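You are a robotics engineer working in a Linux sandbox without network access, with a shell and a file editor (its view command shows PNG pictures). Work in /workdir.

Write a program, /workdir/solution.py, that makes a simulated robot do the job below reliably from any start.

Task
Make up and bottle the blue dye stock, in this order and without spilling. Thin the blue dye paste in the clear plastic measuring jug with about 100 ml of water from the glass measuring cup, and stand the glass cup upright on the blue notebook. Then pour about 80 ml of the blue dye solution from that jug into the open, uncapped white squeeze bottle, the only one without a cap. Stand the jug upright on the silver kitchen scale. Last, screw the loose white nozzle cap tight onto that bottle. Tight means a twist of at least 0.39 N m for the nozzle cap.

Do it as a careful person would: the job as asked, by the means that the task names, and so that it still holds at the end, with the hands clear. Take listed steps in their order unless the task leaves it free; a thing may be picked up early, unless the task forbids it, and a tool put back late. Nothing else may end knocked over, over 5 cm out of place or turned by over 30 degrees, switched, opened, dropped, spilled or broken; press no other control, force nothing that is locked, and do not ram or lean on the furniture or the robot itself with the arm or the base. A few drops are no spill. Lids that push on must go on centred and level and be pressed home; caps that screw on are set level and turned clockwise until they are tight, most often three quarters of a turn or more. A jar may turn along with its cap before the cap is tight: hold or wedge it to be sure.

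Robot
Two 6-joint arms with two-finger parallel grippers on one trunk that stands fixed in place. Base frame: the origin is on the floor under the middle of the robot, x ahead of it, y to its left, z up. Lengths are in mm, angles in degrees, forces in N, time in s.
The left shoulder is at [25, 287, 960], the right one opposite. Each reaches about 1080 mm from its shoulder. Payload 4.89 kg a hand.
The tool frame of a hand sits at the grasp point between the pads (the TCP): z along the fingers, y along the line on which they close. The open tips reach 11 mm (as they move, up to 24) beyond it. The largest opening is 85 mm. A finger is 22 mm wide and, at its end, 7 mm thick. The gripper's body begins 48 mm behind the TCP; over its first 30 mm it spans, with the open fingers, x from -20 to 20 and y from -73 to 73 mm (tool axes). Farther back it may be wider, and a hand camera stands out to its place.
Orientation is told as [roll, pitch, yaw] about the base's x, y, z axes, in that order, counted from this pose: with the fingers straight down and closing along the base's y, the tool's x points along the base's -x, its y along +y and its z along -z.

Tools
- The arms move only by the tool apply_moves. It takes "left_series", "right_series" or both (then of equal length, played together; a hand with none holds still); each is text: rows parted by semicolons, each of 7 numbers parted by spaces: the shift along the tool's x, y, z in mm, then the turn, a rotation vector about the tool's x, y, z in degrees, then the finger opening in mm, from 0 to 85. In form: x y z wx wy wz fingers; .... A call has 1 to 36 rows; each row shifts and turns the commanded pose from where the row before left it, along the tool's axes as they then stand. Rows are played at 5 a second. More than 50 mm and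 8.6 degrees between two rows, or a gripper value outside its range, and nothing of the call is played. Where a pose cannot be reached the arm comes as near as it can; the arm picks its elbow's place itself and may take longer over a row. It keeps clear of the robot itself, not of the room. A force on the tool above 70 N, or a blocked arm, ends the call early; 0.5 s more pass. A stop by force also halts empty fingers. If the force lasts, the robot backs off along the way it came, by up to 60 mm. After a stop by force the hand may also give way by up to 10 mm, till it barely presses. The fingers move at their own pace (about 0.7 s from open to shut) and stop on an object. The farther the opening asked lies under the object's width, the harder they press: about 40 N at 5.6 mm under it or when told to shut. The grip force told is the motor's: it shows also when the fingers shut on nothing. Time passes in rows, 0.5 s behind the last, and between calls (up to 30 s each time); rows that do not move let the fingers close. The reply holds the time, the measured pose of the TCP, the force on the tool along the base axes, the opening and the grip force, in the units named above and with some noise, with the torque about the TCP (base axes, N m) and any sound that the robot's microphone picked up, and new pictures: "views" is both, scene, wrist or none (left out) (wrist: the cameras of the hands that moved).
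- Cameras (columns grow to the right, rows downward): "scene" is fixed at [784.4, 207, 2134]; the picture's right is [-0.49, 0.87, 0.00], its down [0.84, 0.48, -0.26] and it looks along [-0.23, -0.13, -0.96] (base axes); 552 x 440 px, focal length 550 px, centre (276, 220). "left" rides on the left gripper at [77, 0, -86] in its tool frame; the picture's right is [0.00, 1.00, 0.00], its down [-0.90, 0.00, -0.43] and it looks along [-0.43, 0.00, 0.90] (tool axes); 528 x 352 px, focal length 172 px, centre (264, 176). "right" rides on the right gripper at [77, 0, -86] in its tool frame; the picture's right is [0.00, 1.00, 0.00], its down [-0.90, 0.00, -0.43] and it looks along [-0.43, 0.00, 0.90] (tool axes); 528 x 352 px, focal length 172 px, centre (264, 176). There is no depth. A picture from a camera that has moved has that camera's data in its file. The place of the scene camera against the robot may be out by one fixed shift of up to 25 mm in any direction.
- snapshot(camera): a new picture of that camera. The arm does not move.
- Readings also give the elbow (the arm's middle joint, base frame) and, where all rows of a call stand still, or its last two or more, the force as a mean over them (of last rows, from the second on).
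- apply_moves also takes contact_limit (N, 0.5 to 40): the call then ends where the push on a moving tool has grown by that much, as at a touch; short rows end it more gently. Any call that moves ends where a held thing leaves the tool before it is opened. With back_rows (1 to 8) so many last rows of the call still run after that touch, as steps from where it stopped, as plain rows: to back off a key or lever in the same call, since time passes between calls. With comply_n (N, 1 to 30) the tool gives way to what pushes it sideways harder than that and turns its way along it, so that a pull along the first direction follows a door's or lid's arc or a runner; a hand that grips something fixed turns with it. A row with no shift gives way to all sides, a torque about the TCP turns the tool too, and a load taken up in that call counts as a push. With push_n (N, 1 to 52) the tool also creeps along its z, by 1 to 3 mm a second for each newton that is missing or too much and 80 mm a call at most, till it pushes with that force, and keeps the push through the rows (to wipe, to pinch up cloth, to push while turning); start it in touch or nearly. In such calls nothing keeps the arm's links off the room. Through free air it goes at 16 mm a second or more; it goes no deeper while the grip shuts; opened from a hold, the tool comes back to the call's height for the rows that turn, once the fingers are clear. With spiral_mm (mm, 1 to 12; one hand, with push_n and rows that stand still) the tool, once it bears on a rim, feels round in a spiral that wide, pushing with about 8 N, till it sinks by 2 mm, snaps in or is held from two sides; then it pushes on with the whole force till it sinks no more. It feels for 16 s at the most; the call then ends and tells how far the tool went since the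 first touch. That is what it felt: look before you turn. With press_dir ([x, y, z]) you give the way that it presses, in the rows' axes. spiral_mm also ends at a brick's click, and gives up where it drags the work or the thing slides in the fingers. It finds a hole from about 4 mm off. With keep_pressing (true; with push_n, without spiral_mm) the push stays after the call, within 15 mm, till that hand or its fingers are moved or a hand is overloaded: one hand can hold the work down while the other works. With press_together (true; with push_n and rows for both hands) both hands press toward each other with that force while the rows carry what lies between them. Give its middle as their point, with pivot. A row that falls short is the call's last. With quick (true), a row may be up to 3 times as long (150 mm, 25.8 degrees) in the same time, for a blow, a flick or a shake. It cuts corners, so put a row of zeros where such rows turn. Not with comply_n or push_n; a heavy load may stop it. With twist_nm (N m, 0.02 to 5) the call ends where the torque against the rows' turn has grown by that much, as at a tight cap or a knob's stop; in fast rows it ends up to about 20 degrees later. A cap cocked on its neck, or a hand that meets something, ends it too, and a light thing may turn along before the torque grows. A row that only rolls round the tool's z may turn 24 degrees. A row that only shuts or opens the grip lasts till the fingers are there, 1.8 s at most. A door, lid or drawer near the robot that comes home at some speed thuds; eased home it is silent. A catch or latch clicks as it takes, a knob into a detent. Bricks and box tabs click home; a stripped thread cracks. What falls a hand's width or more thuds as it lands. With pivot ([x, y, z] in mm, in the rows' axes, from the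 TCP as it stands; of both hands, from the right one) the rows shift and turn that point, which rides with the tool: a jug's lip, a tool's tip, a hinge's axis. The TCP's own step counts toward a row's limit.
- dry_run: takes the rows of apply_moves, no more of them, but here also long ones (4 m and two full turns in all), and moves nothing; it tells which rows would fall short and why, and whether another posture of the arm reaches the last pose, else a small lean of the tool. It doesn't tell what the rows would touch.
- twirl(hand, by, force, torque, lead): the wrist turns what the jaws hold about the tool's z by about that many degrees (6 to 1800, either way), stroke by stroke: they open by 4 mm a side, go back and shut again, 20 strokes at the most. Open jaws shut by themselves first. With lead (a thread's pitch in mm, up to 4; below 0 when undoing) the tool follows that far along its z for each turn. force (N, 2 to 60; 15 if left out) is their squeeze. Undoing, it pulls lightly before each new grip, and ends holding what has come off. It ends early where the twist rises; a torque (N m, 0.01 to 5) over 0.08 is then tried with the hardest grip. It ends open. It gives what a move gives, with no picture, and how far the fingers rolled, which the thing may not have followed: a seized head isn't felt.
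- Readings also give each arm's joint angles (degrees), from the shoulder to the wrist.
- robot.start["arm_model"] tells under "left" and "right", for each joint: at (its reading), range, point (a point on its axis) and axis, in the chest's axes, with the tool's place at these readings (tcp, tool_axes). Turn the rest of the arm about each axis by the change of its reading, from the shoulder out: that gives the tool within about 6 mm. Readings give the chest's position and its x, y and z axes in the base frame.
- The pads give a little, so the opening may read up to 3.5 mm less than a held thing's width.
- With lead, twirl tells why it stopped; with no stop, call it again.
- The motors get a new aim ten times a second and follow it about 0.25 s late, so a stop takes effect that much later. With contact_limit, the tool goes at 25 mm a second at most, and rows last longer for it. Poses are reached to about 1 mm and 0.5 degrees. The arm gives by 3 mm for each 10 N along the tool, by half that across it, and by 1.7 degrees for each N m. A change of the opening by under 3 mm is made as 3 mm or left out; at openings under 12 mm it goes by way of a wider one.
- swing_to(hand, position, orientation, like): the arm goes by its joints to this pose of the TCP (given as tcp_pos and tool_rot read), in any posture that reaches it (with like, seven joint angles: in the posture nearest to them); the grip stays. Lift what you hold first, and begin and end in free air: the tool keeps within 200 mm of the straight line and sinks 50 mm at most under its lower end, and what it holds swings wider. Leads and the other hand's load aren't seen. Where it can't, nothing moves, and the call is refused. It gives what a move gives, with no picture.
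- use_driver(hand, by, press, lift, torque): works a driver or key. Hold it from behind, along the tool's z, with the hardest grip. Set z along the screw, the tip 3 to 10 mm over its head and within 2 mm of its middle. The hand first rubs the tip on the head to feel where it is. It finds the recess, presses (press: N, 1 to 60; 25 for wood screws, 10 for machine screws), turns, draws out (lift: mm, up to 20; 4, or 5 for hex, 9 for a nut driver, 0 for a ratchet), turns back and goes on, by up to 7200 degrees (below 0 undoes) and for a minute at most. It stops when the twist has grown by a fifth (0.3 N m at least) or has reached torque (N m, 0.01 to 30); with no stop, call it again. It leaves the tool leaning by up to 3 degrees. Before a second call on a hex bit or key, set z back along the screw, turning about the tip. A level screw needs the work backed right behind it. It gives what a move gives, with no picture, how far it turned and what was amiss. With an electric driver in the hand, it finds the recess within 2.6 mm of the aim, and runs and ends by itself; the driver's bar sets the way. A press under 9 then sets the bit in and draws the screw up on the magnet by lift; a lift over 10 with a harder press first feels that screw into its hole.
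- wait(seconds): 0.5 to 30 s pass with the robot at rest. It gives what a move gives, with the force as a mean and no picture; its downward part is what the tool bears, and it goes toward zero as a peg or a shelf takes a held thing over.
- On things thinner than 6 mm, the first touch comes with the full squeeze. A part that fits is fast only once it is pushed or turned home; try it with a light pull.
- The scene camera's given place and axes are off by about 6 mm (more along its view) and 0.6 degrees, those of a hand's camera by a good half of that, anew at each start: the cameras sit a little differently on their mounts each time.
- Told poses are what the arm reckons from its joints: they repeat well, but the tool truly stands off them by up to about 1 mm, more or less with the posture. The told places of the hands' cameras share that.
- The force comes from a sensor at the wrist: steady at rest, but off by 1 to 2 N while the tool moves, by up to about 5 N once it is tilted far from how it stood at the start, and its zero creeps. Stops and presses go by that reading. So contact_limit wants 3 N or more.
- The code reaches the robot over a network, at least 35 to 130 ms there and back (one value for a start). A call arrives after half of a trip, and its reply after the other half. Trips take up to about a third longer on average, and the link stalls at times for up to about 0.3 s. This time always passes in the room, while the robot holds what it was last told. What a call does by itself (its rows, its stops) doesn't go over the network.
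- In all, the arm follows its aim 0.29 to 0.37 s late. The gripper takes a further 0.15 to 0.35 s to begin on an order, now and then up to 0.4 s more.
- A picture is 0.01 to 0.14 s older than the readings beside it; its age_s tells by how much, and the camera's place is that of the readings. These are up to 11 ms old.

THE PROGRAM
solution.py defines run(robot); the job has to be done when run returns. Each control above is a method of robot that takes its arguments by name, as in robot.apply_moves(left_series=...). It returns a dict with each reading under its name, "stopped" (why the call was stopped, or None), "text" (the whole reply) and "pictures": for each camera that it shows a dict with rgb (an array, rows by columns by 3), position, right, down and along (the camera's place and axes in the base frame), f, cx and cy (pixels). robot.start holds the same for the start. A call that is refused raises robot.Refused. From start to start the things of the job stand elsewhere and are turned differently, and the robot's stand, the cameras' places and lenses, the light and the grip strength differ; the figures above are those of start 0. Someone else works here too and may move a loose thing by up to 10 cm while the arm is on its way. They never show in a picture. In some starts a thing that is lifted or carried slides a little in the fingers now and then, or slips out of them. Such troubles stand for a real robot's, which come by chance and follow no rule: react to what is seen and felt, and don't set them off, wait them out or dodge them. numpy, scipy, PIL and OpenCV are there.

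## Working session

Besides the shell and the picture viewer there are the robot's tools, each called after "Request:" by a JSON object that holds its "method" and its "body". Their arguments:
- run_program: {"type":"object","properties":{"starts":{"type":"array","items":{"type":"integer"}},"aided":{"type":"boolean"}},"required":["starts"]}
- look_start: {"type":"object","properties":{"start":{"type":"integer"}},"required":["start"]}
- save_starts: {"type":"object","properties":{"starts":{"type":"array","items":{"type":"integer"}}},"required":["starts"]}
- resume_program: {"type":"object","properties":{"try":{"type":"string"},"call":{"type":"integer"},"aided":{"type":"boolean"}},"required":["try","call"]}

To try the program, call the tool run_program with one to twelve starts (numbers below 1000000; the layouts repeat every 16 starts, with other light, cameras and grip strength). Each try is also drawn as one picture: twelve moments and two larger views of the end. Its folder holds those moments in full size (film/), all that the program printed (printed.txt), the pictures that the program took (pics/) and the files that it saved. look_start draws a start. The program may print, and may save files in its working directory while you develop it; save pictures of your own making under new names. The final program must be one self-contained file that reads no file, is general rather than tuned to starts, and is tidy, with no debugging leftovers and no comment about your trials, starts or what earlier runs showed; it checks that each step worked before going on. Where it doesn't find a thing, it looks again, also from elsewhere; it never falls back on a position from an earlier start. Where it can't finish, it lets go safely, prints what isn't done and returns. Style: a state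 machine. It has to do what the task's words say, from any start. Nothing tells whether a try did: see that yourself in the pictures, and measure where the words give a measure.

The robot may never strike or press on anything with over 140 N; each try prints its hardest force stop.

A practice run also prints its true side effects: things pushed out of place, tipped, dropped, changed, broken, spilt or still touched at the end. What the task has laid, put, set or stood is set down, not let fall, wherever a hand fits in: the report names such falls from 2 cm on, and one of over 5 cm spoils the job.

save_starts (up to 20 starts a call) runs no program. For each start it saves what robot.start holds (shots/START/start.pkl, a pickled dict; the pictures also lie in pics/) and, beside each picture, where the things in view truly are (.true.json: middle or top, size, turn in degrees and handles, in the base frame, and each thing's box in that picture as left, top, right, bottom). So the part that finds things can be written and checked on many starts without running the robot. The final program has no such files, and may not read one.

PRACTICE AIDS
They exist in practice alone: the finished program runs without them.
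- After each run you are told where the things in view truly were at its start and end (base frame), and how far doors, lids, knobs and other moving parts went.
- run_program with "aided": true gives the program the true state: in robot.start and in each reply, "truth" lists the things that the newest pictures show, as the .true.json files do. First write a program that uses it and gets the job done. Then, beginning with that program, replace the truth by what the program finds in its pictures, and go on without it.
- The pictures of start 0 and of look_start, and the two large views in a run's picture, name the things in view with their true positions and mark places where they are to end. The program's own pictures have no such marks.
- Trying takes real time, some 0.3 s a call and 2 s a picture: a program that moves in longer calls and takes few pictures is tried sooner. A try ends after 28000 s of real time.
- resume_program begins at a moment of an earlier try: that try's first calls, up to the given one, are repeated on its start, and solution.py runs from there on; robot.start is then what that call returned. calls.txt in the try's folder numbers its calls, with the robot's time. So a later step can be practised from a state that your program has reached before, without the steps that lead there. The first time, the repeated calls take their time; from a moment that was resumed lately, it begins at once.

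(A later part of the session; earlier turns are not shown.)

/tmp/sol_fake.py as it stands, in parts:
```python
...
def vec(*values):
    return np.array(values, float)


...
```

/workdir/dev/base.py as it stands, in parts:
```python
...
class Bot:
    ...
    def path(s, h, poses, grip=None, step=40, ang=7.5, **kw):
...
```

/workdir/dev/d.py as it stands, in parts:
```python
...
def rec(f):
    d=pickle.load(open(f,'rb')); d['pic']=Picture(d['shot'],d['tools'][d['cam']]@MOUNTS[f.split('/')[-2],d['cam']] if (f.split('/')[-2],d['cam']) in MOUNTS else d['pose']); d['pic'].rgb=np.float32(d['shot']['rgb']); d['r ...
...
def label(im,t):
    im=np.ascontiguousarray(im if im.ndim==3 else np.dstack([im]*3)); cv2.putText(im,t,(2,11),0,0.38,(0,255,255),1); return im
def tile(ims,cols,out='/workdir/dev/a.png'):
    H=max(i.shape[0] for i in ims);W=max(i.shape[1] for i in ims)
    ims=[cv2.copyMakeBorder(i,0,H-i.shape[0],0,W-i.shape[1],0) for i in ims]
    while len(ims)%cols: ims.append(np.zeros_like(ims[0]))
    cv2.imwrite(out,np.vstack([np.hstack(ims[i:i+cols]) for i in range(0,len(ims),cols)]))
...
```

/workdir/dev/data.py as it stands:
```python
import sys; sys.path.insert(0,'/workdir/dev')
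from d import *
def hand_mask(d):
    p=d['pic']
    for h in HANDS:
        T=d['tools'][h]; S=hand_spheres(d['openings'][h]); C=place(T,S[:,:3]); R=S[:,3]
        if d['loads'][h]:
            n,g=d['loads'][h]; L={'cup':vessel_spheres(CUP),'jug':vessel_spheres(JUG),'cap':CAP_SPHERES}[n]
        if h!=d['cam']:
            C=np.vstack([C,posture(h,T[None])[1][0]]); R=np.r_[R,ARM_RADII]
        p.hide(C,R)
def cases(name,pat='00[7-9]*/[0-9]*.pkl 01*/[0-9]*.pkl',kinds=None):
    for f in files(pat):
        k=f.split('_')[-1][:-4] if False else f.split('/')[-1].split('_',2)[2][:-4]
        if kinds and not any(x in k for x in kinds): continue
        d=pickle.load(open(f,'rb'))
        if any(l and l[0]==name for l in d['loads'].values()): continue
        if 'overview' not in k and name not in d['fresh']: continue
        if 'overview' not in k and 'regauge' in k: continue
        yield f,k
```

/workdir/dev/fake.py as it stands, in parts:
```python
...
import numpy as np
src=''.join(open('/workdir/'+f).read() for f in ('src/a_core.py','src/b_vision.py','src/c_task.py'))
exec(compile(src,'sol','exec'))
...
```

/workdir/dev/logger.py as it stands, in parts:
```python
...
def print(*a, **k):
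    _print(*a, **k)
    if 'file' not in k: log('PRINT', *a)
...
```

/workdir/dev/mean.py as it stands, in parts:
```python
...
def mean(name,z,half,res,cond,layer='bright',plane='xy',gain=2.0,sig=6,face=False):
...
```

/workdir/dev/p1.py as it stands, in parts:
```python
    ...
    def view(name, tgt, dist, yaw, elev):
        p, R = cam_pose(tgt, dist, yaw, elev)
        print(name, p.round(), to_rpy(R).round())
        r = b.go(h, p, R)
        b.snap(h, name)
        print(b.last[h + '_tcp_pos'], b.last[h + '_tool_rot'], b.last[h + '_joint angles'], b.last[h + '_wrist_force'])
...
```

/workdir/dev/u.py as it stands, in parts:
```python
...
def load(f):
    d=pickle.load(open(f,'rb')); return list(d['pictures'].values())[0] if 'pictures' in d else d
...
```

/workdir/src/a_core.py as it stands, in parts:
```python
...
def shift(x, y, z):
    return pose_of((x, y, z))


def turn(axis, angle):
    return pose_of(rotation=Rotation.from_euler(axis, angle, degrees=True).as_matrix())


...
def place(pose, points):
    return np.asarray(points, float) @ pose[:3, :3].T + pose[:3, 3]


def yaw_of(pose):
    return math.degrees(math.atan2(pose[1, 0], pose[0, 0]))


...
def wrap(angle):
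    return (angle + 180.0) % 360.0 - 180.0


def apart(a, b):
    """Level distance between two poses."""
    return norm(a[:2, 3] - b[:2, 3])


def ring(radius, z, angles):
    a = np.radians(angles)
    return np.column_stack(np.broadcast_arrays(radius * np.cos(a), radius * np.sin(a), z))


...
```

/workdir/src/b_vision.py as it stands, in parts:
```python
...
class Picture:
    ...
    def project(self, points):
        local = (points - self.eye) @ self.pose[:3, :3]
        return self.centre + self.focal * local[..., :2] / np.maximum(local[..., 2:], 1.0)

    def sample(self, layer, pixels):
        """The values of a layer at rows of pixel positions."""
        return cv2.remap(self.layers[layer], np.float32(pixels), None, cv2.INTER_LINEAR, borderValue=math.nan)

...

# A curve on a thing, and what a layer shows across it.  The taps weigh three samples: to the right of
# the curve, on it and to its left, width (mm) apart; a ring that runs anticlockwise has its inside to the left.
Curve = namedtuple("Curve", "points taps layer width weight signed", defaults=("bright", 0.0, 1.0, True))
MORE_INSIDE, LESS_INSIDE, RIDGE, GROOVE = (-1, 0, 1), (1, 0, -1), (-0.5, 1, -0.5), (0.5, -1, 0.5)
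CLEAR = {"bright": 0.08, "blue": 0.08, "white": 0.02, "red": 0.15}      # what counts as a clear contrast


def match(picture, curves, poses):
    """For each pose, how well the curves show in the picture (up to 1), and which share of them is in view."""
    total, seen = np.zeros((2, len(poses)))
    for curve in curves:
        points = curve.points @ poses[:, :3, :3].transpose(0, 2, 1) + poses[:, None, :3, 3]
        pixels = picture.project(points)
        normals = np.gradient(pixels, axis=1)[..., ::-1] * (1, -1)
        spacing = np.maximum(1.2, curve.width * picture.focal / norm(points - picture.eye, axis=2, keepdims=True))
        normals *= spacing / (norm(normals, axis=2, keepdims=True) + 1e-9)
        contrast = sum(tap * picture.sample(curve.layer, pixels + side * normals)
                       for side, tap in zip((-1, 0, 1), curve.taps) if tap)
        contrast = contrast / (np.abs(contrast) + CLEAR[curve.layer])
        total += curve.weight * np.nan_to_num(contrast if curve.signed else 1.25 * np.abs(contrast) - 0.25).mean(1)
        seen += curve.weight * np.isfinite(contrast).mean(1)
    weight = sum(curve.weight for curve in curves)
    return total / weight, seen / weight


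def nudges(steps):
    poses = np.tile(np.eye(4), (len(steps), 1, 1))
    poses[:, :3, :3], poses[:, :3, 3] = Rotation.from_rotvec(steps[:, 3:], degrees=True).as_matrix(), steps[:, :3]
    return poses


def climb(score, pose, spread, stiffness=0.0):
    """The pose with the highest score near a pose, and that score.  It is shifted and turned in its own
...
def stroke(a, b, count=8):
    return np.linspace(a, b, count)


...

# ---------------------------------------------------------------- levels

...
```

View /workdir/dev/a.png

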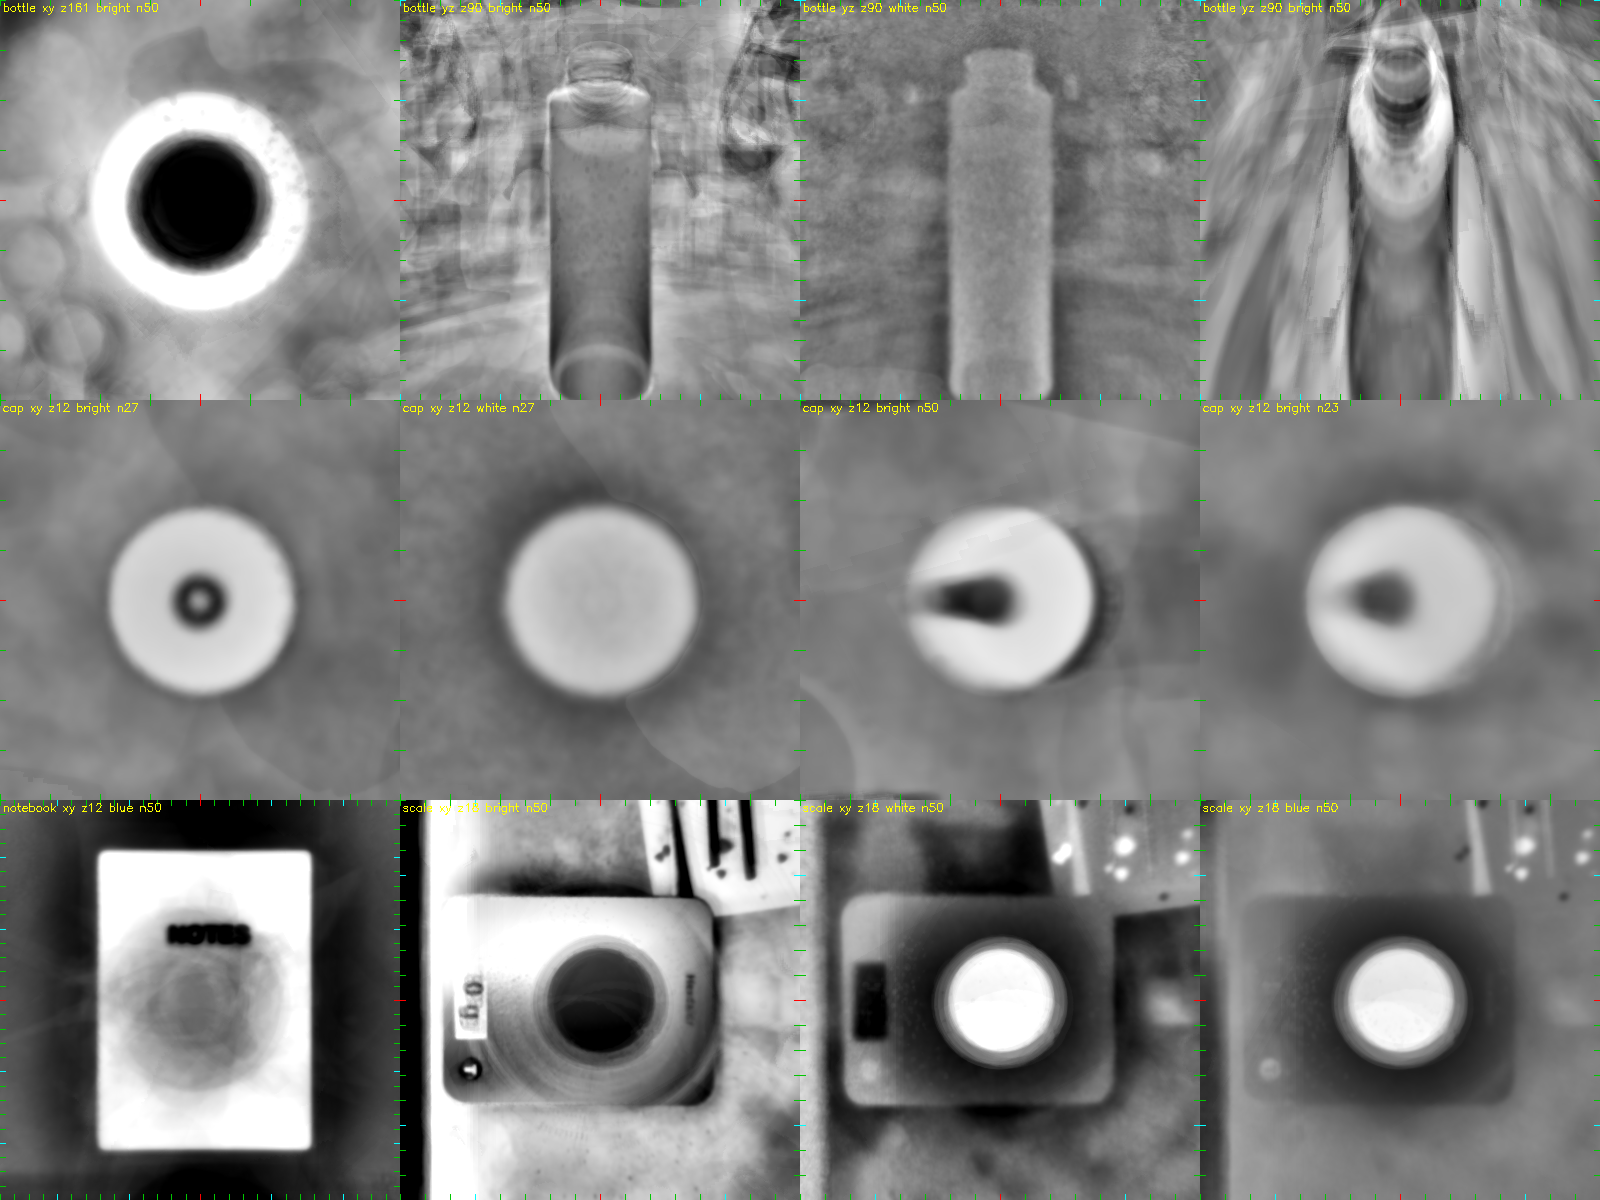

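```bash
cd /workdir && python3 - <<'E'
import re
s=open('src/b_vision.py').read()
a=s.index('# A curve on a thing'); b=s.index('def nudges')
s=s[:a]+'''# A curve on a thing, and what a layer shows across it.  The taps weigh three samples: to the right of
# the curve, on it and to its left, width (mm) apart; a ring that runs anticlockwise has its inside to the left.
# Without a sign, the opposite contrast counts as well.  Dips tell from how high up the curve shows.
Curve = namedtuple("Curve", "points taps layer width weight signed dips", defaults=("bright", 0, 1, True, (-90, 90)))
MORE_INSIDE, LESS_INSIDE, RIDGE, GROOVE = (-1, 0, 1), (1, 0, -1), (-0.5, 1, -0.5), (0.5, -1, 0.5)
CLEAR = {"bright": 0.08, "blue": 0.08, "white": 0.02, "red": 0.15}      # what counts as a clear contrast


def match(picture, curves, poses, blur=0.0):
    """For each pose, how well the curves show in the picture (up to 1), and which share of them is in view."""
    total, seen, weights = np.zeros((3, len(poses)))
    sight = picture.eye - poses[:, :3, 3]
    dip = np.degrees(np.arcsin((sight * poses[:, :3, 2]).sum(1) / norm(sight, axis=1)))
    for curve in curves:
        points = curve.points @ poses[:, :3, :3].transpose(0, 2, 1) + poses[:, None, :3, 3]
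        pixels = picture.project(points)
        normals = np.gradient(pixels, axis=1)[..., ::-1] * (1, -1)
        spacing = max(curve.width, blur) * picture.focal / norm(points - picture.eye, axis=2, keepdims=True)
        normals *= np.maximum(1.2, spacing) / (norm(normals, axis=2, keepdims=True) + 1e-9)
        contrast = sum(tap * picture.sample(curve.layer, pixels + side * normals)
                       for side, tap in zip((-1, 0, 1), curve.taps) if tap)
        contrast = contrast / (np.abs(contrast) + CLEAR[curve.layer])
        weight = curve.weight * ((curve.dips[0] <= dip) & (dip <= curve.dips[1]))
        total += weight * np.nan_to_num(contrast if curve.signed else 1.4 * np.abs(contrast) - 0.4).mean(1)
        seen += weight * np.isfinite(contrast).mean(1)
        weights += weight
    return total / weights, seen / weights


'''+s[b:]
a=s.index('# ---------------------------------------------------------------- levels')
s=s[:a]+'''# ---------------------------------------------------------------- finding things

def circle(radius, z, count=24, x=0.0, y=0.0):
    return ring(radius, z, np.linspace(0, 360, count, endpoint=False)) + (x, y, 0)


def spouted(radius, z, reach, droop, spread):
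    """A rim that is drawn out to a spout, over an angle to either side."""
    angles = np.linspace(-180, 180, 48, endpoint=False)
    share = np.cos(np.pi / 2 * np.minimum(1, np.abs(angles) / spread)) ** 3
    return ring(radius + (reach - radius) * share, z - droop * share, angles)


def sides(x, y, z, inset=0.0):
    """The four sides of a level rectangle between two x and two y, without the ends at the corners."""
    corners = np.array([(x[0], y[0], z), (x[1], y[0], z), (x[1], y[1], z), (x[0], y[1], z)], float)
    ends = zip(corners, np.roll(corners, -1, 0))
    return [stroke(a + inset * (b - a), b + inset * (a - b), 6) for a, b in ends]


def flanks(radius, low, high):
    """The two sides of an upright cylinder, as a camera on its x axis sees them."""
    return [stroke((3, radius, low), (3, radius, high), 10), stroke((3, -radius, high), (3, -radius, low), 10)]


# The look of a thing: its curves, the yaws and the step (mm) with which it is sought, and the least
# score at which it counts as seen.  A thing without yaws is round, and its x axis faces the camera.
Look = namedtuple("Look", "curves yaws step least")
ASLANT, STEEP = (-90, 78), (50, 90)
LOOKS = {
    "cup": Look([Curve(spouted(39.5, 81, 48, 0, 45), LESS_INSIDE, "bright", 2, 3),
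                 Curve(circle(31, 52), MORE_INSIDE, "bright", 3, 1.5),
                 Curve(circle(5, 72, 8, -60), LESS_INSIDE, "bright", 3, 1)], [0], 5, 0.3),
    "jug": Look([Curve(spouted(55, 112, 64, 5, 45), RIDGE, "bright", 3, 3),
                 Curve(spouted(55, 112, 64, 5, 45), RIDGE, "white", 3, 2),
                 Curve(circle(39, 14), MORE_INSIDE, "blue", 7, 2),
                 *(Curve(side, MORE_INSIDE, "white", 3, 0.4) for side in sides((-84, -60), (-11, 11), 105)[::2])],
                [0], 5, 0.3),
    "bottle": Look([Curve(circle(14.7, 161), LESS_INSIDE, "bright", 1.5, 2, dips=STEEP),
                    Curve(ring(25.5, 140, range(70, 291, 10)), MORE_INSIDE, "white", 2, 1, dips=STEEP),
                    Curve(ring(25.5, 140, range(70, 291, 10)), MORE_INSIDE, "bright", 1.5, 1, False, STEEP),
                    Curve(ring(25.5, 2, range(-70, 71, 10)), MORE_INSIDE, "white", 3, 1, dips=ASLANT),
                    *(Curve(side, MORE_INSIDE, "white", 3, 1, dips=ASLANT) for side in flanks(25.5, 5, 135)),
                    *(Curve(side, MORE_INSIDE, "bright", 1.5, 0.7, False, ASLANT) for side in flanks(25.5, 5, 135))],
                   [], 4, 0.3),
    "cap": Look([Curve(circle(18.5, 12), MORE_INSIDE, "bright", 2, 1),
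                 Curve(circle(18.5, 11), MORE_INSIDE, "white", 3, 1),
                 Curve(circle(5, 16, 8), LESS_INSIDE, "bright", 2.5, 1)], [], 3, 0.3),
    "notebook": Look([Curve(side, MORE_INSIDE, "blue", 4) for side in sides((-75, 75), (-104, 104), 12, 0.08)],
                     range(0, 180, 15), 14, 0.3),
    "scale": Look([*(Curve(side, MORE_INSIDE, "white", 4) for side in sides((-126, 91), (-84, 84), 18, 0.12)),
                   *(Curve(side, MORE_INSIDE, "bright", 3, 1, False) for side in sides((-126, 91), (-84, 84), 18, 0.12)),
                   *(Curve(side, LESS_INSIDE, "white", 4, 0.7) for side in sides((-116, -91), (-30, 30), 18, 0.12)),
                   Curve(circle(9, 18, 8, -104, -55), LESS_INSIDE, "bright", 3)], range(0, 360, 15), 12, 0.3),
}


def likeness(pictures, look, poses, blur=0.0):
    """For each pose, how much some pictures look as they would with the thing there."""
    total, seen = np.zeros((2, len(poses)))
    for picture in pictures:
        near = np.flatnonzero((np.abs(picture.project(poses[:, :3, 3]) / picture.centre - 1) < 1.3).all(1))
        for part in np.array_split(near, math.ceil(len(near) / 4000)) if len(near) else []:
            facing = poses[part]
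            if not look.yaws:
                x, y = ((picture.eye - facing[:, None, :3, 3]) @ facing[:, :3, :2])[:, 0].T
                facing = facing @ nudges(np.degrees(np.arctan2(y, x))[:, None] * vec(0, 0, 0, 0, 0, 1))
            score, share = match(picture, look.curves, facing, blur)
            total[part] += score
            seen[part] += share
    return total / (seen + 0.3)


def sightings(pictures, look, spots, count):
    """The likeliest poses of a thing that stands near one of some spots, as pairs of score and pose."""
    poses = np.array([shift(*spot) @ rotation for rotation in [turn("z", a) for a in look.yaws or [0]] for spot in spots])
    scores, found = likeness(pictures, look, poses, 0.6 * look.step), []
    for _ in range(count):
        pose = poses[scores.argmax()]
        scores[norm(poses[:, :2, 3] - pose[:2, 3], axis=1) < 3 * look.step] = -1
        spread = vec(0.6 * look.step, 0.6 * look.step, 0, 0, 0, 8 if look.yaws else 0)
        if look.yaws:
            turned = pose @ nudges(np.arange(0, 360, 7.5)[:, None] * vec(0, 0, 0, 0, 0, 1))
            pose = turned[likeness(pictures, look, turned, 0.6 * look.step).argmax()]
        found.append(climb(lambda poses: likeness(pictures, look, poses), pose, spread)[::-1])
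    return sorted(found, key=lambda sighting: -sighting[0])


def grid(centre, reach, step):
    """Points around a centre, as far as a reach along x and along y."""
    return np.array(list(itertools.product(*(np.arange(-r, r + 1, step) for r in reach), [0]))) + centre


'''+s[a:]
open('src/b_vision.py','w').write(s)
E
cat > dev/ev.py <<'E'
import sys,time; sys.path.insert(0,'/workdir/dev')
from data import *
ALL=pickle.load(open('/workdir/dev/cases.pkl','rb'))
def err(name,P,T):
    y=wrap(yaw_of(P)-yaw_of(T)) if name in('cup','jug','scale') else wrap(2*(yaw_of(P)-yaw_of(T)))/2 if name=='notebook' else 0
    return np.r_[(P-T)[:2,3]@T[:2,:2] if y else (P-T)[:2,3],y]
def ev(name,cond,n=40,reach=110,show=True):
    C=[c for c in ALL if c['name']==name and eval(cond,None,c)]; C=[C[i] for i in np.unique(np.linspace(0,len(C)-1,n).astype(int))]; look=LOOKS[name]; R=[]; t=time.time(); ims=[]
    for c in C:
        d=rec(c['f']); hand_mask(d); p=d['pic']; T=c['T']
        S=sightings([p],look,grid(T[:3,3]+(1.3,-2.1,0),(reach,reach),look.step),4)
        good=[s for s in S if apart(s[1],T)<12]; bad=[s for s in S if apart(s[1],T)>=12]
        g=good[0] if good else (0,T@shift(99,99,0)); b=bad[0] if bad else (0,T); e=err(name,g[1],T)
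        R.append((g[0],b[0],*e)); flag=g[0]<b[0]+0.1 or norm(e[:2])>3 or abs(e[2])>5
        if flag and show: print(' ',d['tag'],c['kind'][-22:],'d%.0f dip%.0f'%(c['dist'],c['dip']),'good %.2f (truth %.2f) bad %.2f'%(g[0],likeness([p],look,T[None])[0],b[0]),e,(b[1]-T)[:2,3])
        if flag:
            im=cv2.resize(d['shot']['rgb'][:,:,::-1],None,fx=2,fy=2,interpolation=cv2.INTER_CUBIC)
            for P,col in ((g[1],(0,255,0)),(b[1],(0,0,255))):
                if not look.yaws: P=P@turn('z',facing(p,P))
                for cu in look.curves:
                    for u in p.project(place(P,cu.points)): cv2.circle(im,(int(2*u[0]+1),int(2*u[1]+1)),1,col,-1)
            u=(2*c['uv']).astype(int); x=np.clip(u[0]-200,0,1056-400); y=np.clip(u[1]-170,0,704-340); ims.append(label(im[y:y+340,x:x+400].copy(),d['tag']))
    R=np.array(R); ok=R[:,0]>0
    print(name,cond,len(R),'good min/med %.2f %.2f bad max/med %.2f %.2f'%(R[:,0].min(),np.median(R[:,0]),R[:,1].max(),np.median(R[:,1])),'bias',R[ok,2:].mean(0),'sd',R[ok,2:].std(0),'t %.2f'%((time.time()-t)/len(R)))
    if ims: tile(ims[:12],4,os.environ.get('O','/workdir/dev/a.png'))
if __name__=='__main__':
    for a in sys.argv[1:]: eval('ev('+a+')')
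E
export OMP_NUM_THREADS=1 OPENBLAS_NUM_THREADS=1
(O=/tmp/cup.png python3 dev/ev.py "'cup','dist<330 and dip>55',30" ; O=/tmp/jug.png python3 dev/ev.py "'jug','dist<330',40";  O=/tmp/n.png python3 dev/ev.py "'notebook','dist<400',20") > /tmp/1.txt 2>&1 &
(O=/tmp/b.png python3 dev/ev.py "'bottle','dist<330',50" ; O=/tmp/cap.png python3 dev/ev.py "'cap','dist<330 and dip>50',30"; O=/tmp/s.png python3 dev/ev.py "'scale','dist<400',15") > /tmp/2.txt 2>&1; wait; cat /tmp/1.txt /tmp/2.txt
```

```text
  07:10:017 stand_cup d181 dip64 good 0.35 (truth 0.39) bad 0.29 [ 8.9 -1.3 91.3] [-9.7  8.8]
  07:15:017 stand_cup d178 dip66 good 0.37 (truth 0.51) bad 0.27 [   8.6    0.4 -144.6] [52.3  2. ]
  07:16:017 stand_cup d190 dip59 good 0.37 (truth 0.30) bad 0.28 [   7.4    1.2 -139.5] [-2.1 27. ]
  07:7:003 take_cup-take d154 dip62 good 0.00 (truth 0.39) bad 0.34 [  54.7 -128.9    0. ] [-109.3    2.9]
  08:1:003 take_cup-take d153 dip61 good 0.40 (truth 0.33) bad 0.31 [-0.8  1.6  3. ] [ 72.9 -25.1]
  08:26:002 plan_water-inspect d191 dip89 good 0.56 (truth 0.50) bad 0.24 [-0.7  0.1 -5.6] [-62.5 -31.1]
  08:26:017 stand_cup d181 dip65 good 0.37 (truth 0.42) bad 0.24 [  7.3  -4.4 -72.5] [-65.6 -13.5]
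  08:31:017 stand_cup d179 dip65 good 0.39 (truth 0.50) bad 0.29 [   6.1    1.3 -150.4] [51.   3.7]
  08:32:017 stand_cup d179 dip65 good 0.33 (truth 0.39) bad 0.29 [ 9.   1.6 12.2] [-12.9   7.2]
  08:33:003 take_cup-take d147 dip60 good 0.36 (truth 0.25) bad 0.25 [ -3.3  -0.2 157.1] [ 74.7 -25.6]
  08:39:003 take_cup-take d154 dip61 good 0.26 (truth 0.33) bad 0.27 [ -9.2   3.7 157.1] [75.2 34.7]
  08:42:002 plan_water-inspect d195 dip89 good 0.52 (truth 0.52) bad 0.24 [  0.8  -1.3 124.3] [86.3  8.7]
  08:47:002 plan_water-inspect d190 dip89 good 0.58 (truth 0.55) bad 0.27 [   1.7   -0.6 -105.8] [-50.4  40.9]
  09:12:007 fetch-inspect d187 dip90 good 0.59 (truth 0.54) bad 0.29 [0.6 0.1 5.7] [-64.3 -27.2]
  09:12:036 stand-inspect d152 dip87 good 0.52 (truth 0.46) bad 0.27 [-1.1  1.  27.2] [-25.7 -49.8]
  09:2:036 stand-inspect d159 dip89 good 0.44 (truth 0.35) bad 0.26 [-0.2  0.2 14.5] [ 22.6 -15.2]
  10:13:034 stand-inspect d156 dip88 good 0.44 (truth 0.38) bad 0.33 [  1.4  -0.7 -46.6] [ 3.8 32.7]
  10:23:008 fetch-take-confirm d166 dip61 good 0.31 (truth 0.35) bad 0.27 [ -9.1   3.1 104.3] [72.  48.2]
  10:28:008 fetch-take-confirm d164 dip61 good 0.00 (truth 0.29) bad 0.26 [-111.8  -84.3    0. ] [ -8.8 -46.5]
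  10:39:007 fetch-inspect d188 dip89 good 0.58 (truth 0.52) bad 0.33 [  1.2  -0.3 117.4] [-69.3   4.4]
  10:4:007 fetch-inspect d193 dip90 good 0.55 (truth 0.46) bad 0.22 [  -2.3    0.2 -152.5] [101.5  -8.3]
  10:4:036 stand-inspect d157 dip89 good 0.44 (truth 0.37) bad 0.27 [1.  5.6 3.4] [-26.4 -43.4]
  10:58:034 stand-inspect d157 dip89 good 0.54 (truth 0.52) bad 0.26 [-0.2 -0.6 22.1] [ 18.3 -27.1]
  10:6:064 stand-inspect d158 dip88 good 0.54 (truth 0.50) bad 0.28 [ -0.2  -0.6 -36.8] [32.1  0.4]
cup dist<330 and dip>55 30 good min/med 0.00 0.44 bad max/med 0.34 0.27 bias [ 1.   0.3 -0.3] sd [ 4.4  1.8 85.7] t 0.31
  07:0:001 plan_water-inspect d159 dip89 good 0.41 (truth 0.49) bad 0.14 [  0.7   0.1 168.3] [19.1  9.6]
  07:0:041 stand_jug d172 dip89 good 0.46 (truth 0.52) bad 0.12 [   1.5    0.  -166.3] [-3.2 46. ]
  07:10:018 plan_dye-inspect d315 dip42 good 0.22 (truth 0.08) bad 0.12 [-4.2 -1.9 -1.5] [-3.9 58.9]
  07:15:019 take_jug-inspect d169 dip89 good 0.46 (truth 0.50) bad 0.12 [ -0.9   0.3 165.6] [-112.7   34.9]
  07:16:001 plan_water-inspect d164 dip89 good 0.41 (truth 0.50) bad 0.16 [  0.6  -0.4 162.2] [-3.5 21.8]
  07:7:041 stand_jug d176 dip89 good 0.46 (truth 0.52) bad 0.16 [  0.7  -0.3 161.2] [12.7 39.7]
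  08:1:020 take_jug-take d151 dip89 good 0.48 (truth 0.41) bad 0.14 [   0.7   -1.4 -164.3] [97.8 47.1]
  08:23:019 take_jug-inspect d156 dip89 good 0.43 (truth 0.47) bad 0.13 [ -0.4  -0.  166.4] [ 15.8 -13.2]
  08:26:018 plan_dye-inspect d314 dip43 good 0.19 (truth 0.18) bad 0.14 [-1.7 -0.7 -1.3] [-17.6 -17.7]
  08:31:001 plan_water-inspect d163 dip89 good 0.40 (truth 0.49) bad 0.15 [ -0.2  -0.4 109.9] [-18.9  11.1]
  08:31:020 take_jug-take d151 dip89 good 0.43 (truth 0.47) bad 0.10 [  0.4  -0.4 170.6] [110.5  43. ]
  08:32:019 take_jug-inspect d162 dip89 good 0.45 (truth 0.48) bad 0.13 [ -0.2  -0.2 169.8] [-53.8  33.4]
  08:33:001 plan_water-inspect d162 dip89 good 0.42 (truth 0.50) bad 0.16 [  0.7  -0.2 162.5] [-9.5 18.7]
  08:33:041 stand_jug d177 dip88 good 0.46 (truth 0.53) bad 0.14 [ -0.2  -0.2 -41.2] [ 9.8 41.9]
  08:42:019 take_jug-inspect d164 dip90 good 0.47 (truth 0.51) bad 0.13 [ -0.9   0.1 170.7] [35.4 -6.4]
  08:47:020 take_jug-take d153 dip89 good 0.44 (truth 0.42) bad 0.14 [   1.4   -0.2 -170.2] [-66.4 -23.7]
  09:12:011 pour-confirm d197 dip32 good 0.38 (truth 0.32) bad 0.16 [  1.2   2.6 -11.3] [102.6   1.5]
  09:2:012 pour-confirm d200 dip33 good 0.40 (truth 0.32) bad 0.12 [  -0.7    2.6 -114.4] [91.5 -7.7]
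  10:13:012 pour-confirm d196 dip33 good 0.38 (truth 0.34) bad 0.14 [  1.7   2.  -14.6] [100.3   2.8]
  10:13:060 stand-inspect d160 dip89 good 0.44 (truth 0.51) bad 0.14 [  1.9  -0.2 166.6] [11.9 14.1]
  10:23:012 pour-confirm d188 dip45 good 0.32 (truth 0.29) bad 0.18 [  0.4   1.  -41. ] [-0.6 19.6]
  10:28:010 pour-inspect d161 dip89 good 0.47 (truth 0.52) bad 0.15 [ -0.4  -0.  166.2] [-4.7 31. ]
  10:28:037 fetch-inspect d160 dip90 good 0.47 (truth 0.52) bad 0.00 [ -0.    0.3 170.8] [0. 0.]
  10:3:010 pour-inspect d161 dip89 good 0.47 (truth 0.50) bad 0.15 [  0.5   0.7 173.1] [ 21.8 -21.7]
  10:3:039 fetch-inspect d161 dip87 good 0.44 (truth 0.49) bad 0.18 [  -0.3    1.3 -115.4] [ 0.5 14.9]
  10:39:010 pour-inspect d169 dip88 good 0.49 (truth 0.53) bad 0.14 [  1.3  -0.4 177.8] [  5.6 -32.6]
  10:39:039 fetch-inspect d168 dip88 good 0.48 (truth 0.51) bad 0.17 [  1.7  -0.5 177.6] [11.6  6.8]
  10:4:011 pour-confirm d208 dip32 good 0.37 (truth 0.33) bad 0.12 [ 1.1  1.2 -9.5] [-104.6   43.4]
  10:4:038 fetch-take-confirm d179 dip45 good 0.00 (truth 0.18) bad 0.14 [ -33.9 -135.8    0. ] [-16.6   6.6]
  10:58:011 pour-confirm d200 dip33 good 0.37 (truth 0.32) bad 0.14 [ -0.1   0.7 -64.5] [ -5.9 -52.5]
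  10:58:036 fetch-take-confirm d171 dip46 good 0.30 (truth 0.28) bad 0.19 [  0.1  -1.1 -44.2] [-19.6   2.8]
  10:6:011 pour-confirm d203 dip32 good 0.32 (truth 0.22) bad 0.13 [  2.3   2.6 -59.6] [-3.2 12.4]
  10:6:096 stand-inspect d167 dip89 good 0.41 (truth 0.29) bad 0.11 [  0.6   2.  -95.9] [ 7.8 20.2]
jug dist<330 40 good min/med 0.00 0.44 bad max/med 0.19 0.14 bias [ 0.2  0.3 39.1] sd [  1.1   1.  114.6] t 0.44
  07:0:002 plan_water-inspect d307 dip52 good 0.65 (truth 0.60) bad 0.38 [ 2.5 -2.1  0.1] [47.5  3.9]
  07:0:017 stand_cup d239 dip72 good 0.64 (truth 0.60) bad 0.38 [ 3.8 -0.1  0.6] [-56.7  48.2]
  07:15:002 plan_water-inspect d352 dip43 good 0.64 (truth 0.55) bad 0.39 [ 5.7 -0.4 -0.4] [-65.6  -4.7]
  07:16:003 take_cup-take d270 dip44 good 0.61 (truth 0.27) bad 0.49 [ 2.8 -4.1 -0.5] [48.8  1.9]
  08:23:002 plan_water-inspect d346 dip46 good 0.64 (truth 0.58) bad 0.40 [ 4.  -0.4 -0.5] [-62.7  -3.5]
  08:31:017 stand_cup d239 dip71 good 0.60 (truth 0.55) bad 0.32 [4.  0.5 0.7] [-35.9  25.2]
  08:39:002 plan_water-inspect d336 dip45 good 0.64 (truth 0.56) bad 0.40 [ 3.6 -1.6 -0.5] [-64.3  -3.6]
  08:47:017 stand_cup d241 dip71 good 0.61 (truth 0.58) bad 0.34 [ 3.4  2.4 -0.3] [-34.1  27.6]
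  10:13:034 stand-inspect d220 dip89 good 0.59 (truth 0.55) bad 0.30 [ 3.  -1.5 -0.2] [-37.4  23.2]
  10:3:042 pour-inspect d326 dip60 good 0.55 (truth 0.46) bad 0.47 [-0.  -2.9  2.3] [-27.9 -35.4]
  10:58:031 stand-confirm d238 dip71 good 0.54 (truth 0.50) bad 0.34 [ 3.2 -0.1 -0.2] [  1.9 -38.8]
  10:6:064 stand-inspect d222 dip89 good 0.64 (truth 0.54) bad 0.41 [3.7 0.5 0.1] [-8.3 42.2]
notebook dist<400 20 good min/med 0.53 0.61 bad max/med 0.49 0.35 bias [ 2.7 -0.5  0.2] sd [1.3 1.4 0.7] t 0.19
  07:15:051 seat_cap d169 dip64 good 0.31 (truth 0.13) bad 0.30 [1.7 6.  0. ] [-41.  107.7]
  08:17:050 seat_cap d200 dip67 good 0.38 (truth 0.34) bad 0.33 [-0.1 -1.   0. ] [24.2 36.9]
  08:26:051 seat_cap d171 dip64 good 0.32 (truth 0.14) bad 0.26 [3.5 1.  0. ] [38.3 27.3]
  08:32:002 plan_water-inspect d240 dip35 good 0.30 (truth 0.30) bad 0.24 [-0.   0.2  0. ] [  4.2 -14.4]
  08:33:050 seat_cap d186 dip66 good 0.37 (truth 0.35) bad 0.31 [-0.7  0.3  0. ] [25.9 36.4]
  08:39:051 seat_cap d172 dip65 good 0.00 (truth 0.03) bad 0.27 [ 84.3 111.8   0. ] [-32. -38.]
  09:12:073 ap-hold_bottle-confirm d177 dip-3 good 0.39 (truth 0.39) bad 0.36 [-1.  -0.1  0. ] [ 99.9 -84.3]
  09:2:042 pour-confirm d230 dip11 good 0.30 (truth 0.30) bad 0.28 [-0.2  0.3  0. ] [ -7.  -20.3]
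  10:23:042 fetch-take-confirm d232 dip21 good 0.29 (truth 0.28) bad 0.23 [ 0.3 -1.8  0. ] [-0.3 21.5]
  10:28:041 pour-confirm d229 dip22 good 0.17 (truth 0.14) bad 0.30 [-0.6  1.8  0. ] [114.1  34.4]
  10:28:075 ap-hold_bottle-confirm d190 dip0 good 0.37 (truth 0.26) bad 0.37 [ 3.4 -3.   0. ] [115.3  31.4]
  10:3:003 survey-overview d310 dip73 good 0.28 (truth 0.19) bad 0.26 [-1.  -4.1  0. ] [  2.2 -89.8]
  10:39:078 seat_cap-confirm d247 dip72 good 0.41 (truth 0.25) bad 0.23 [-2.5  2.1  0. ] [-63.   74.9]
  10:39:085 ap-hold_bottle-confirm d193 dip-9 good 0.40 (truth 0.38) bad 0.22 [ 1.4 -2.8  0. ] [-71.   91.5]
  10:4:038 fetch-take-confirm d289 dip19 good 0.36 (truth 0.34) bad 0.26 [-0.8 -1.4  0. ] [ 1.1 16.5]
  10:6:069 pour-confirm d228 dip11 good 0.38 (truth 0.34) bad 0.21 [-0.4  3.2  0. ] [ -4.8 -19.4]
bottle dist<330 50 good min/med 0.00 0.41 bad max/med 0.37 0.25 bias [-0.1 -0.1  0. ] sd [1.3 1.6 0. ] t 0.32
  08:31:003 take_cup-take d216 dip61 good 0.37 (truth 0.33) bad 0.31 [ 1.8 -0.9  0. ] [-110.4   39.3]
  08:47:003 take_cup-take d219 dip61 good 0.41 (truth 0.37) bad 0.31 [ 1.4 -0.6  0. ] [-110.3   40.3]
  10:28:065 fetch-inspect d231 dip89 good 0.31 (truth 0.30) bad 0.22 [0.5 0.1 0. ] [-19. -56.]
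cap dist<330 and dip>50 30 good min/med 0.31 0.47 bad max/med 0.31 0.24 bias [ 0.2 -0.1  0. ] sd [0.9 1.  0. ] t 0.21
  07:0:040 stand_jug d234 dip89 good 0.30 (truth 0.27) bad 0.28 [ 2.3 -1.7 -1.4] [-42.9  -0.6]
  07:10:040 stand_jug d236 dip89 good 0.28 (truth 0.25) bad 0.28 [ 4.4 -2.1 -0.4] [-93.5   4.3]
  07:15:041 stand_jug d266 dip90 good 0.34 (truth 0.32) bad 0.26 [1.6 0.  0.3] [-51.   -0.1]
  07:16:041 stand_jug d261 dip89 good 0.33 (truth 0.31) bad 0.25 [ 1.4 -0.6  0.3] [-67.1   4.7]
  08:17:040 stand_jug d242 dip90 good 0.36 (truth 0.29) bad 0.28 [ 0.4 -2.1  0.2] [-43.2  -2.1]
  08:26:040 stand_jug d233 dip88 good 0.29 (truth 0.26) bad 0.27 [ 2.8 -0.2 -1.5] [-97.1   1.8]
  08:32:041 stand_jug d265 dip90 good 0.29 (truth 0.27) bad 0.25 [ 0.4 -0.7 -0.1] [-50.3   1.6]
  08:39:040 stand_jug d241 dip89 good 0.33 (truth 0.31) bad 0.28 [0.5 0.3 0.5] [-100.6   14.8]
  08:42:040 stand_jug d239 dip89 good 0.28 (truth 0.27) bad 0.29 [ 0.3 -0.4  0.5] [-80.3  -1.8]
  08:47:041 stand_jug d268 dip90 good 0.26 (truth 0.21) bad 0.26 [-3.3 -0.1  1.2] [-48.3  -0.6]
  10:39:068 stand-inspect d253 dip88 good 0.38 (truth 0.36) bad 0.30 [-0.5 -0.6  0.5] [-33.9   1.4]
scale dist<400 15 good min/med 0.26 0.33 bad max/med 0.30 0.26 bias [ 0.6 -0.7  0. ] sd [1.8 0.8 0.7] t 0.60
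```

```bash
cd /workdir && python3 - <<'E'
s=open('src/b_vision.py').read()
s=s.replace('''        normals = np.gradient(pixels, axis=1)[..., ::-1] * (1, -1)
        spacing = max(curve.width, blur) * picture.focal / norm(points - picture.eye, axis=2, keepdims=True)
        normals *= np.maximum(1.2, spacing) / (norm(normals, axis=2, keepdims=True) + 1e-9)
        contrast = sum(tap * picture.sample(curve.layer, pixels + side * normals)
                       for side, tap in zip((-1, 0, 1), curve.taps) if tap)
        contrast = contrast / (np.abs(contrast) + CLEAR[curve.layer])
''','''        tangents = np.gradient(pixels, axis=1)
        spacing = max(curve.width, blur) * picture.focal / norm(points - picture.eye, axis=2, keepdims=True)
        tangents *= np.maximum(1.2, spacing) / (norm(tangents, axis=2, keepdims=True) + 1e-9)
        across, along = (sum(tap * picture.sample(curve.layer, pixels + side * way)
                             for side, tap in zip((-1, 0, 1), curve.taps) if tap)
                         for way in (tangents[..., ::-1] * (1, -1), tangents))
        contrast = across / (np.abs(across) + KT * np.abs(along) + KC * CLEAR[curve.layer])
''')
s=s.replace("def match(","import os; KT, KC = eval(os.environ.get('K','2,0.5'))\ndef match(")
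s=s.replace('''        if look.yaws:
            turned = pose @ nudges(np.arange(0, 360, 7.5)[:, None] * vec(0, 0, 0, 0, 0, 1))
            pose = turned[likeness(pictures, look, turned, 0.6 * look.step).argmax()]
        found.append(climb(lambda poses: likeness(pictures, look, poses), pose, spread)[::-1])
''','''        pose, best = climb(score, pose, spread)
        if len(look.yaws) == 1:
            turned = pose @ nudges(np.array([(*spot, 0, 0, yaw) for spot in grid(0, (3, 3), 1.5) for yaw in range(0, 360, 8)]))
            pose, best = climb(score, turned[score(turned).argmax()], spread / 2)
        found.append((best, pose))
''').replace('''    poses = np.array([shift(*spot) @ rotation''','''    def score(poses):
        return likeness(pictures, look, poses)

    poses = np.array([shift(*spot) @ rotation''')
open('src/b_vision.py','w').write(s)
E
cat > /tmp/all.sh <<'E'
cd /workdir; export OMP_NUM_THREADS=1 OPENBLAS_NUM_THREADS=1
(O=/tmp/cup.png python3 dev/ev.py "'cup','dist<330 and dip>55',30,show=$1" ; O=/tmp/jug.png python3 dev/ev.py "'jug','dist<330',40,show=$1";  O=/tmp/n.png python3 dev/ev.py "'notebook','dist<400',20,show=False") > /tmp/1.txt 2>&1 &
(O=/tmp/b.png python3 dev/ev.py "'bottle','dist<330',50,show=$1" ; O=/tmp/cap.png python3 dev/ev.py "'cap','dist<330 and dip>50',30,show=$1"; O=/tmp/s.png python3 dev/ev.py "'scale','dist<400',15,show=False") > /tmp/2.txt 2>&1; wait; cat /tmp/1.txt /tmp/2.txt
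E
K=2,0.5 sh /tmp/all.sh False; K=4,0.3 sh /tmp/all.sh False;  K=1,0.5 sh /tmp/all.sh False
```

```text
cup dist<330 and dip>55 30 good min/med 0.21 0.39 bad max/med 0.25 0.19 bias [ -0.2   0.5 -10.2] sd [ 3.7  1.8 76. ] t 0.67
jug dist<330 40 good min/med 0.00 0.50 bad max/med 0.19 0.12 bias [ 0.1  0.3 -0.1] sd [ 1.8  1.  31.7] t 1.11
notebook dist<400 20 good min/med 0.53 0.62 bad max/med 0.50 0.35 bias [ 1.8 -0.8 -0. ] sd [1.3 2.  0.6] t 0.20
bottle dist<330 50 good min/med 0.00 0.39 bad max/med 0.39 0.23 bias [-0.  -0.1  0. ] sd [1.4 1.6 0. ] t 0.41
cap dist<330 and dip>50 30 good min/med 0.31 0.42 bad max/med 0.26 0.22 bias [0.2 0.  0. ] sd [1.1 1.1 0. ] t 0.27
scale dist<400 15 good min/med 0.23 0.30 bad max/med 0.28 0.23 bias [-0.  -1.  -0.2] sd [2.  1.4 0.7] t 0.75
cup dist<330 and dip>55 30 good min/med 0.19 0.35 bad max/med 0.23 0.18 bias [-0.2  0.5 -5.6] sd [ 3.8  1.7 60.5] t 0.60
jug dist<330 40 good min/med 0.00 0.48 bad max/med 0.18 0.12 bias [ 0.2  0.3 -6.5] sd [ 1.8  1.  36.2] t 1.09
notebook dist<400 20 good min/med 0.53 0.61 bad max/med 0.50 0.36 bias [ 1.8 -0.8 -0. ] sd [1.2 2.3 0.6] t 0.22
bottle dist<330 50 good min/med 0.00 0.37 bad max/med 0.37 0.21 bias [ 0.1 -0.   0. ] sd [1.5 1.8 0. ] t 0.38
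cap dist<330 and dip>50 30 good min/med 0.29 0.39 bad max/med 0.26 0.20 bias [0.3 0.1 0. ] sd [1.1 1.2 0. ] t 0.26
scale dist<400 15 good min/med 0.22 0.29 bad max/med 0.26 0.22 bias [-0.2 -1.1 -0.2] sd [2.1 1.5 0.9] t 0.68
cup dist<330 and dip>55 30 good min/med 0.24 0.43 bad max/med 0.29 0.22 bias [ -0.2   0.4 -26.1] sd [ 3.6  1.7 76.4] t 0.69
jug dist<330 40 good min/med 0.00 0.53 bad max/med 0.19 0.14 bias [0.2 0.3 3.6] sd [ 1.8  1.  27.8] t 1.24
notebook dist<400 20 good min/med 0.55 0.64 bad max/med 0.51 0.38 bias [ 2.  -1.   0.1] sd [1.4 1.7 0.7] t 0.24
bottle dist<330 50 good min/med 0.00 0.44 bad max/med 0.43 0.27 bias [ 0.  -0.1  0. ] sd [1.4 1.7 0. ] t 0.38
cap dist<330 and dip>50 30 good min/med 0.34 0.48 bad max/med 0.28 0.24 bias [ 0.2 -0.1  0. ] sd [1.  1.2 0. ] t 0.29
scale dist<400 15 good min/med 0.26 0.33 bad max/med 0.32 0.27 bias [ 1.  -0.8 -0.1] sd [1.7 1.  0.6] t 0.69
```

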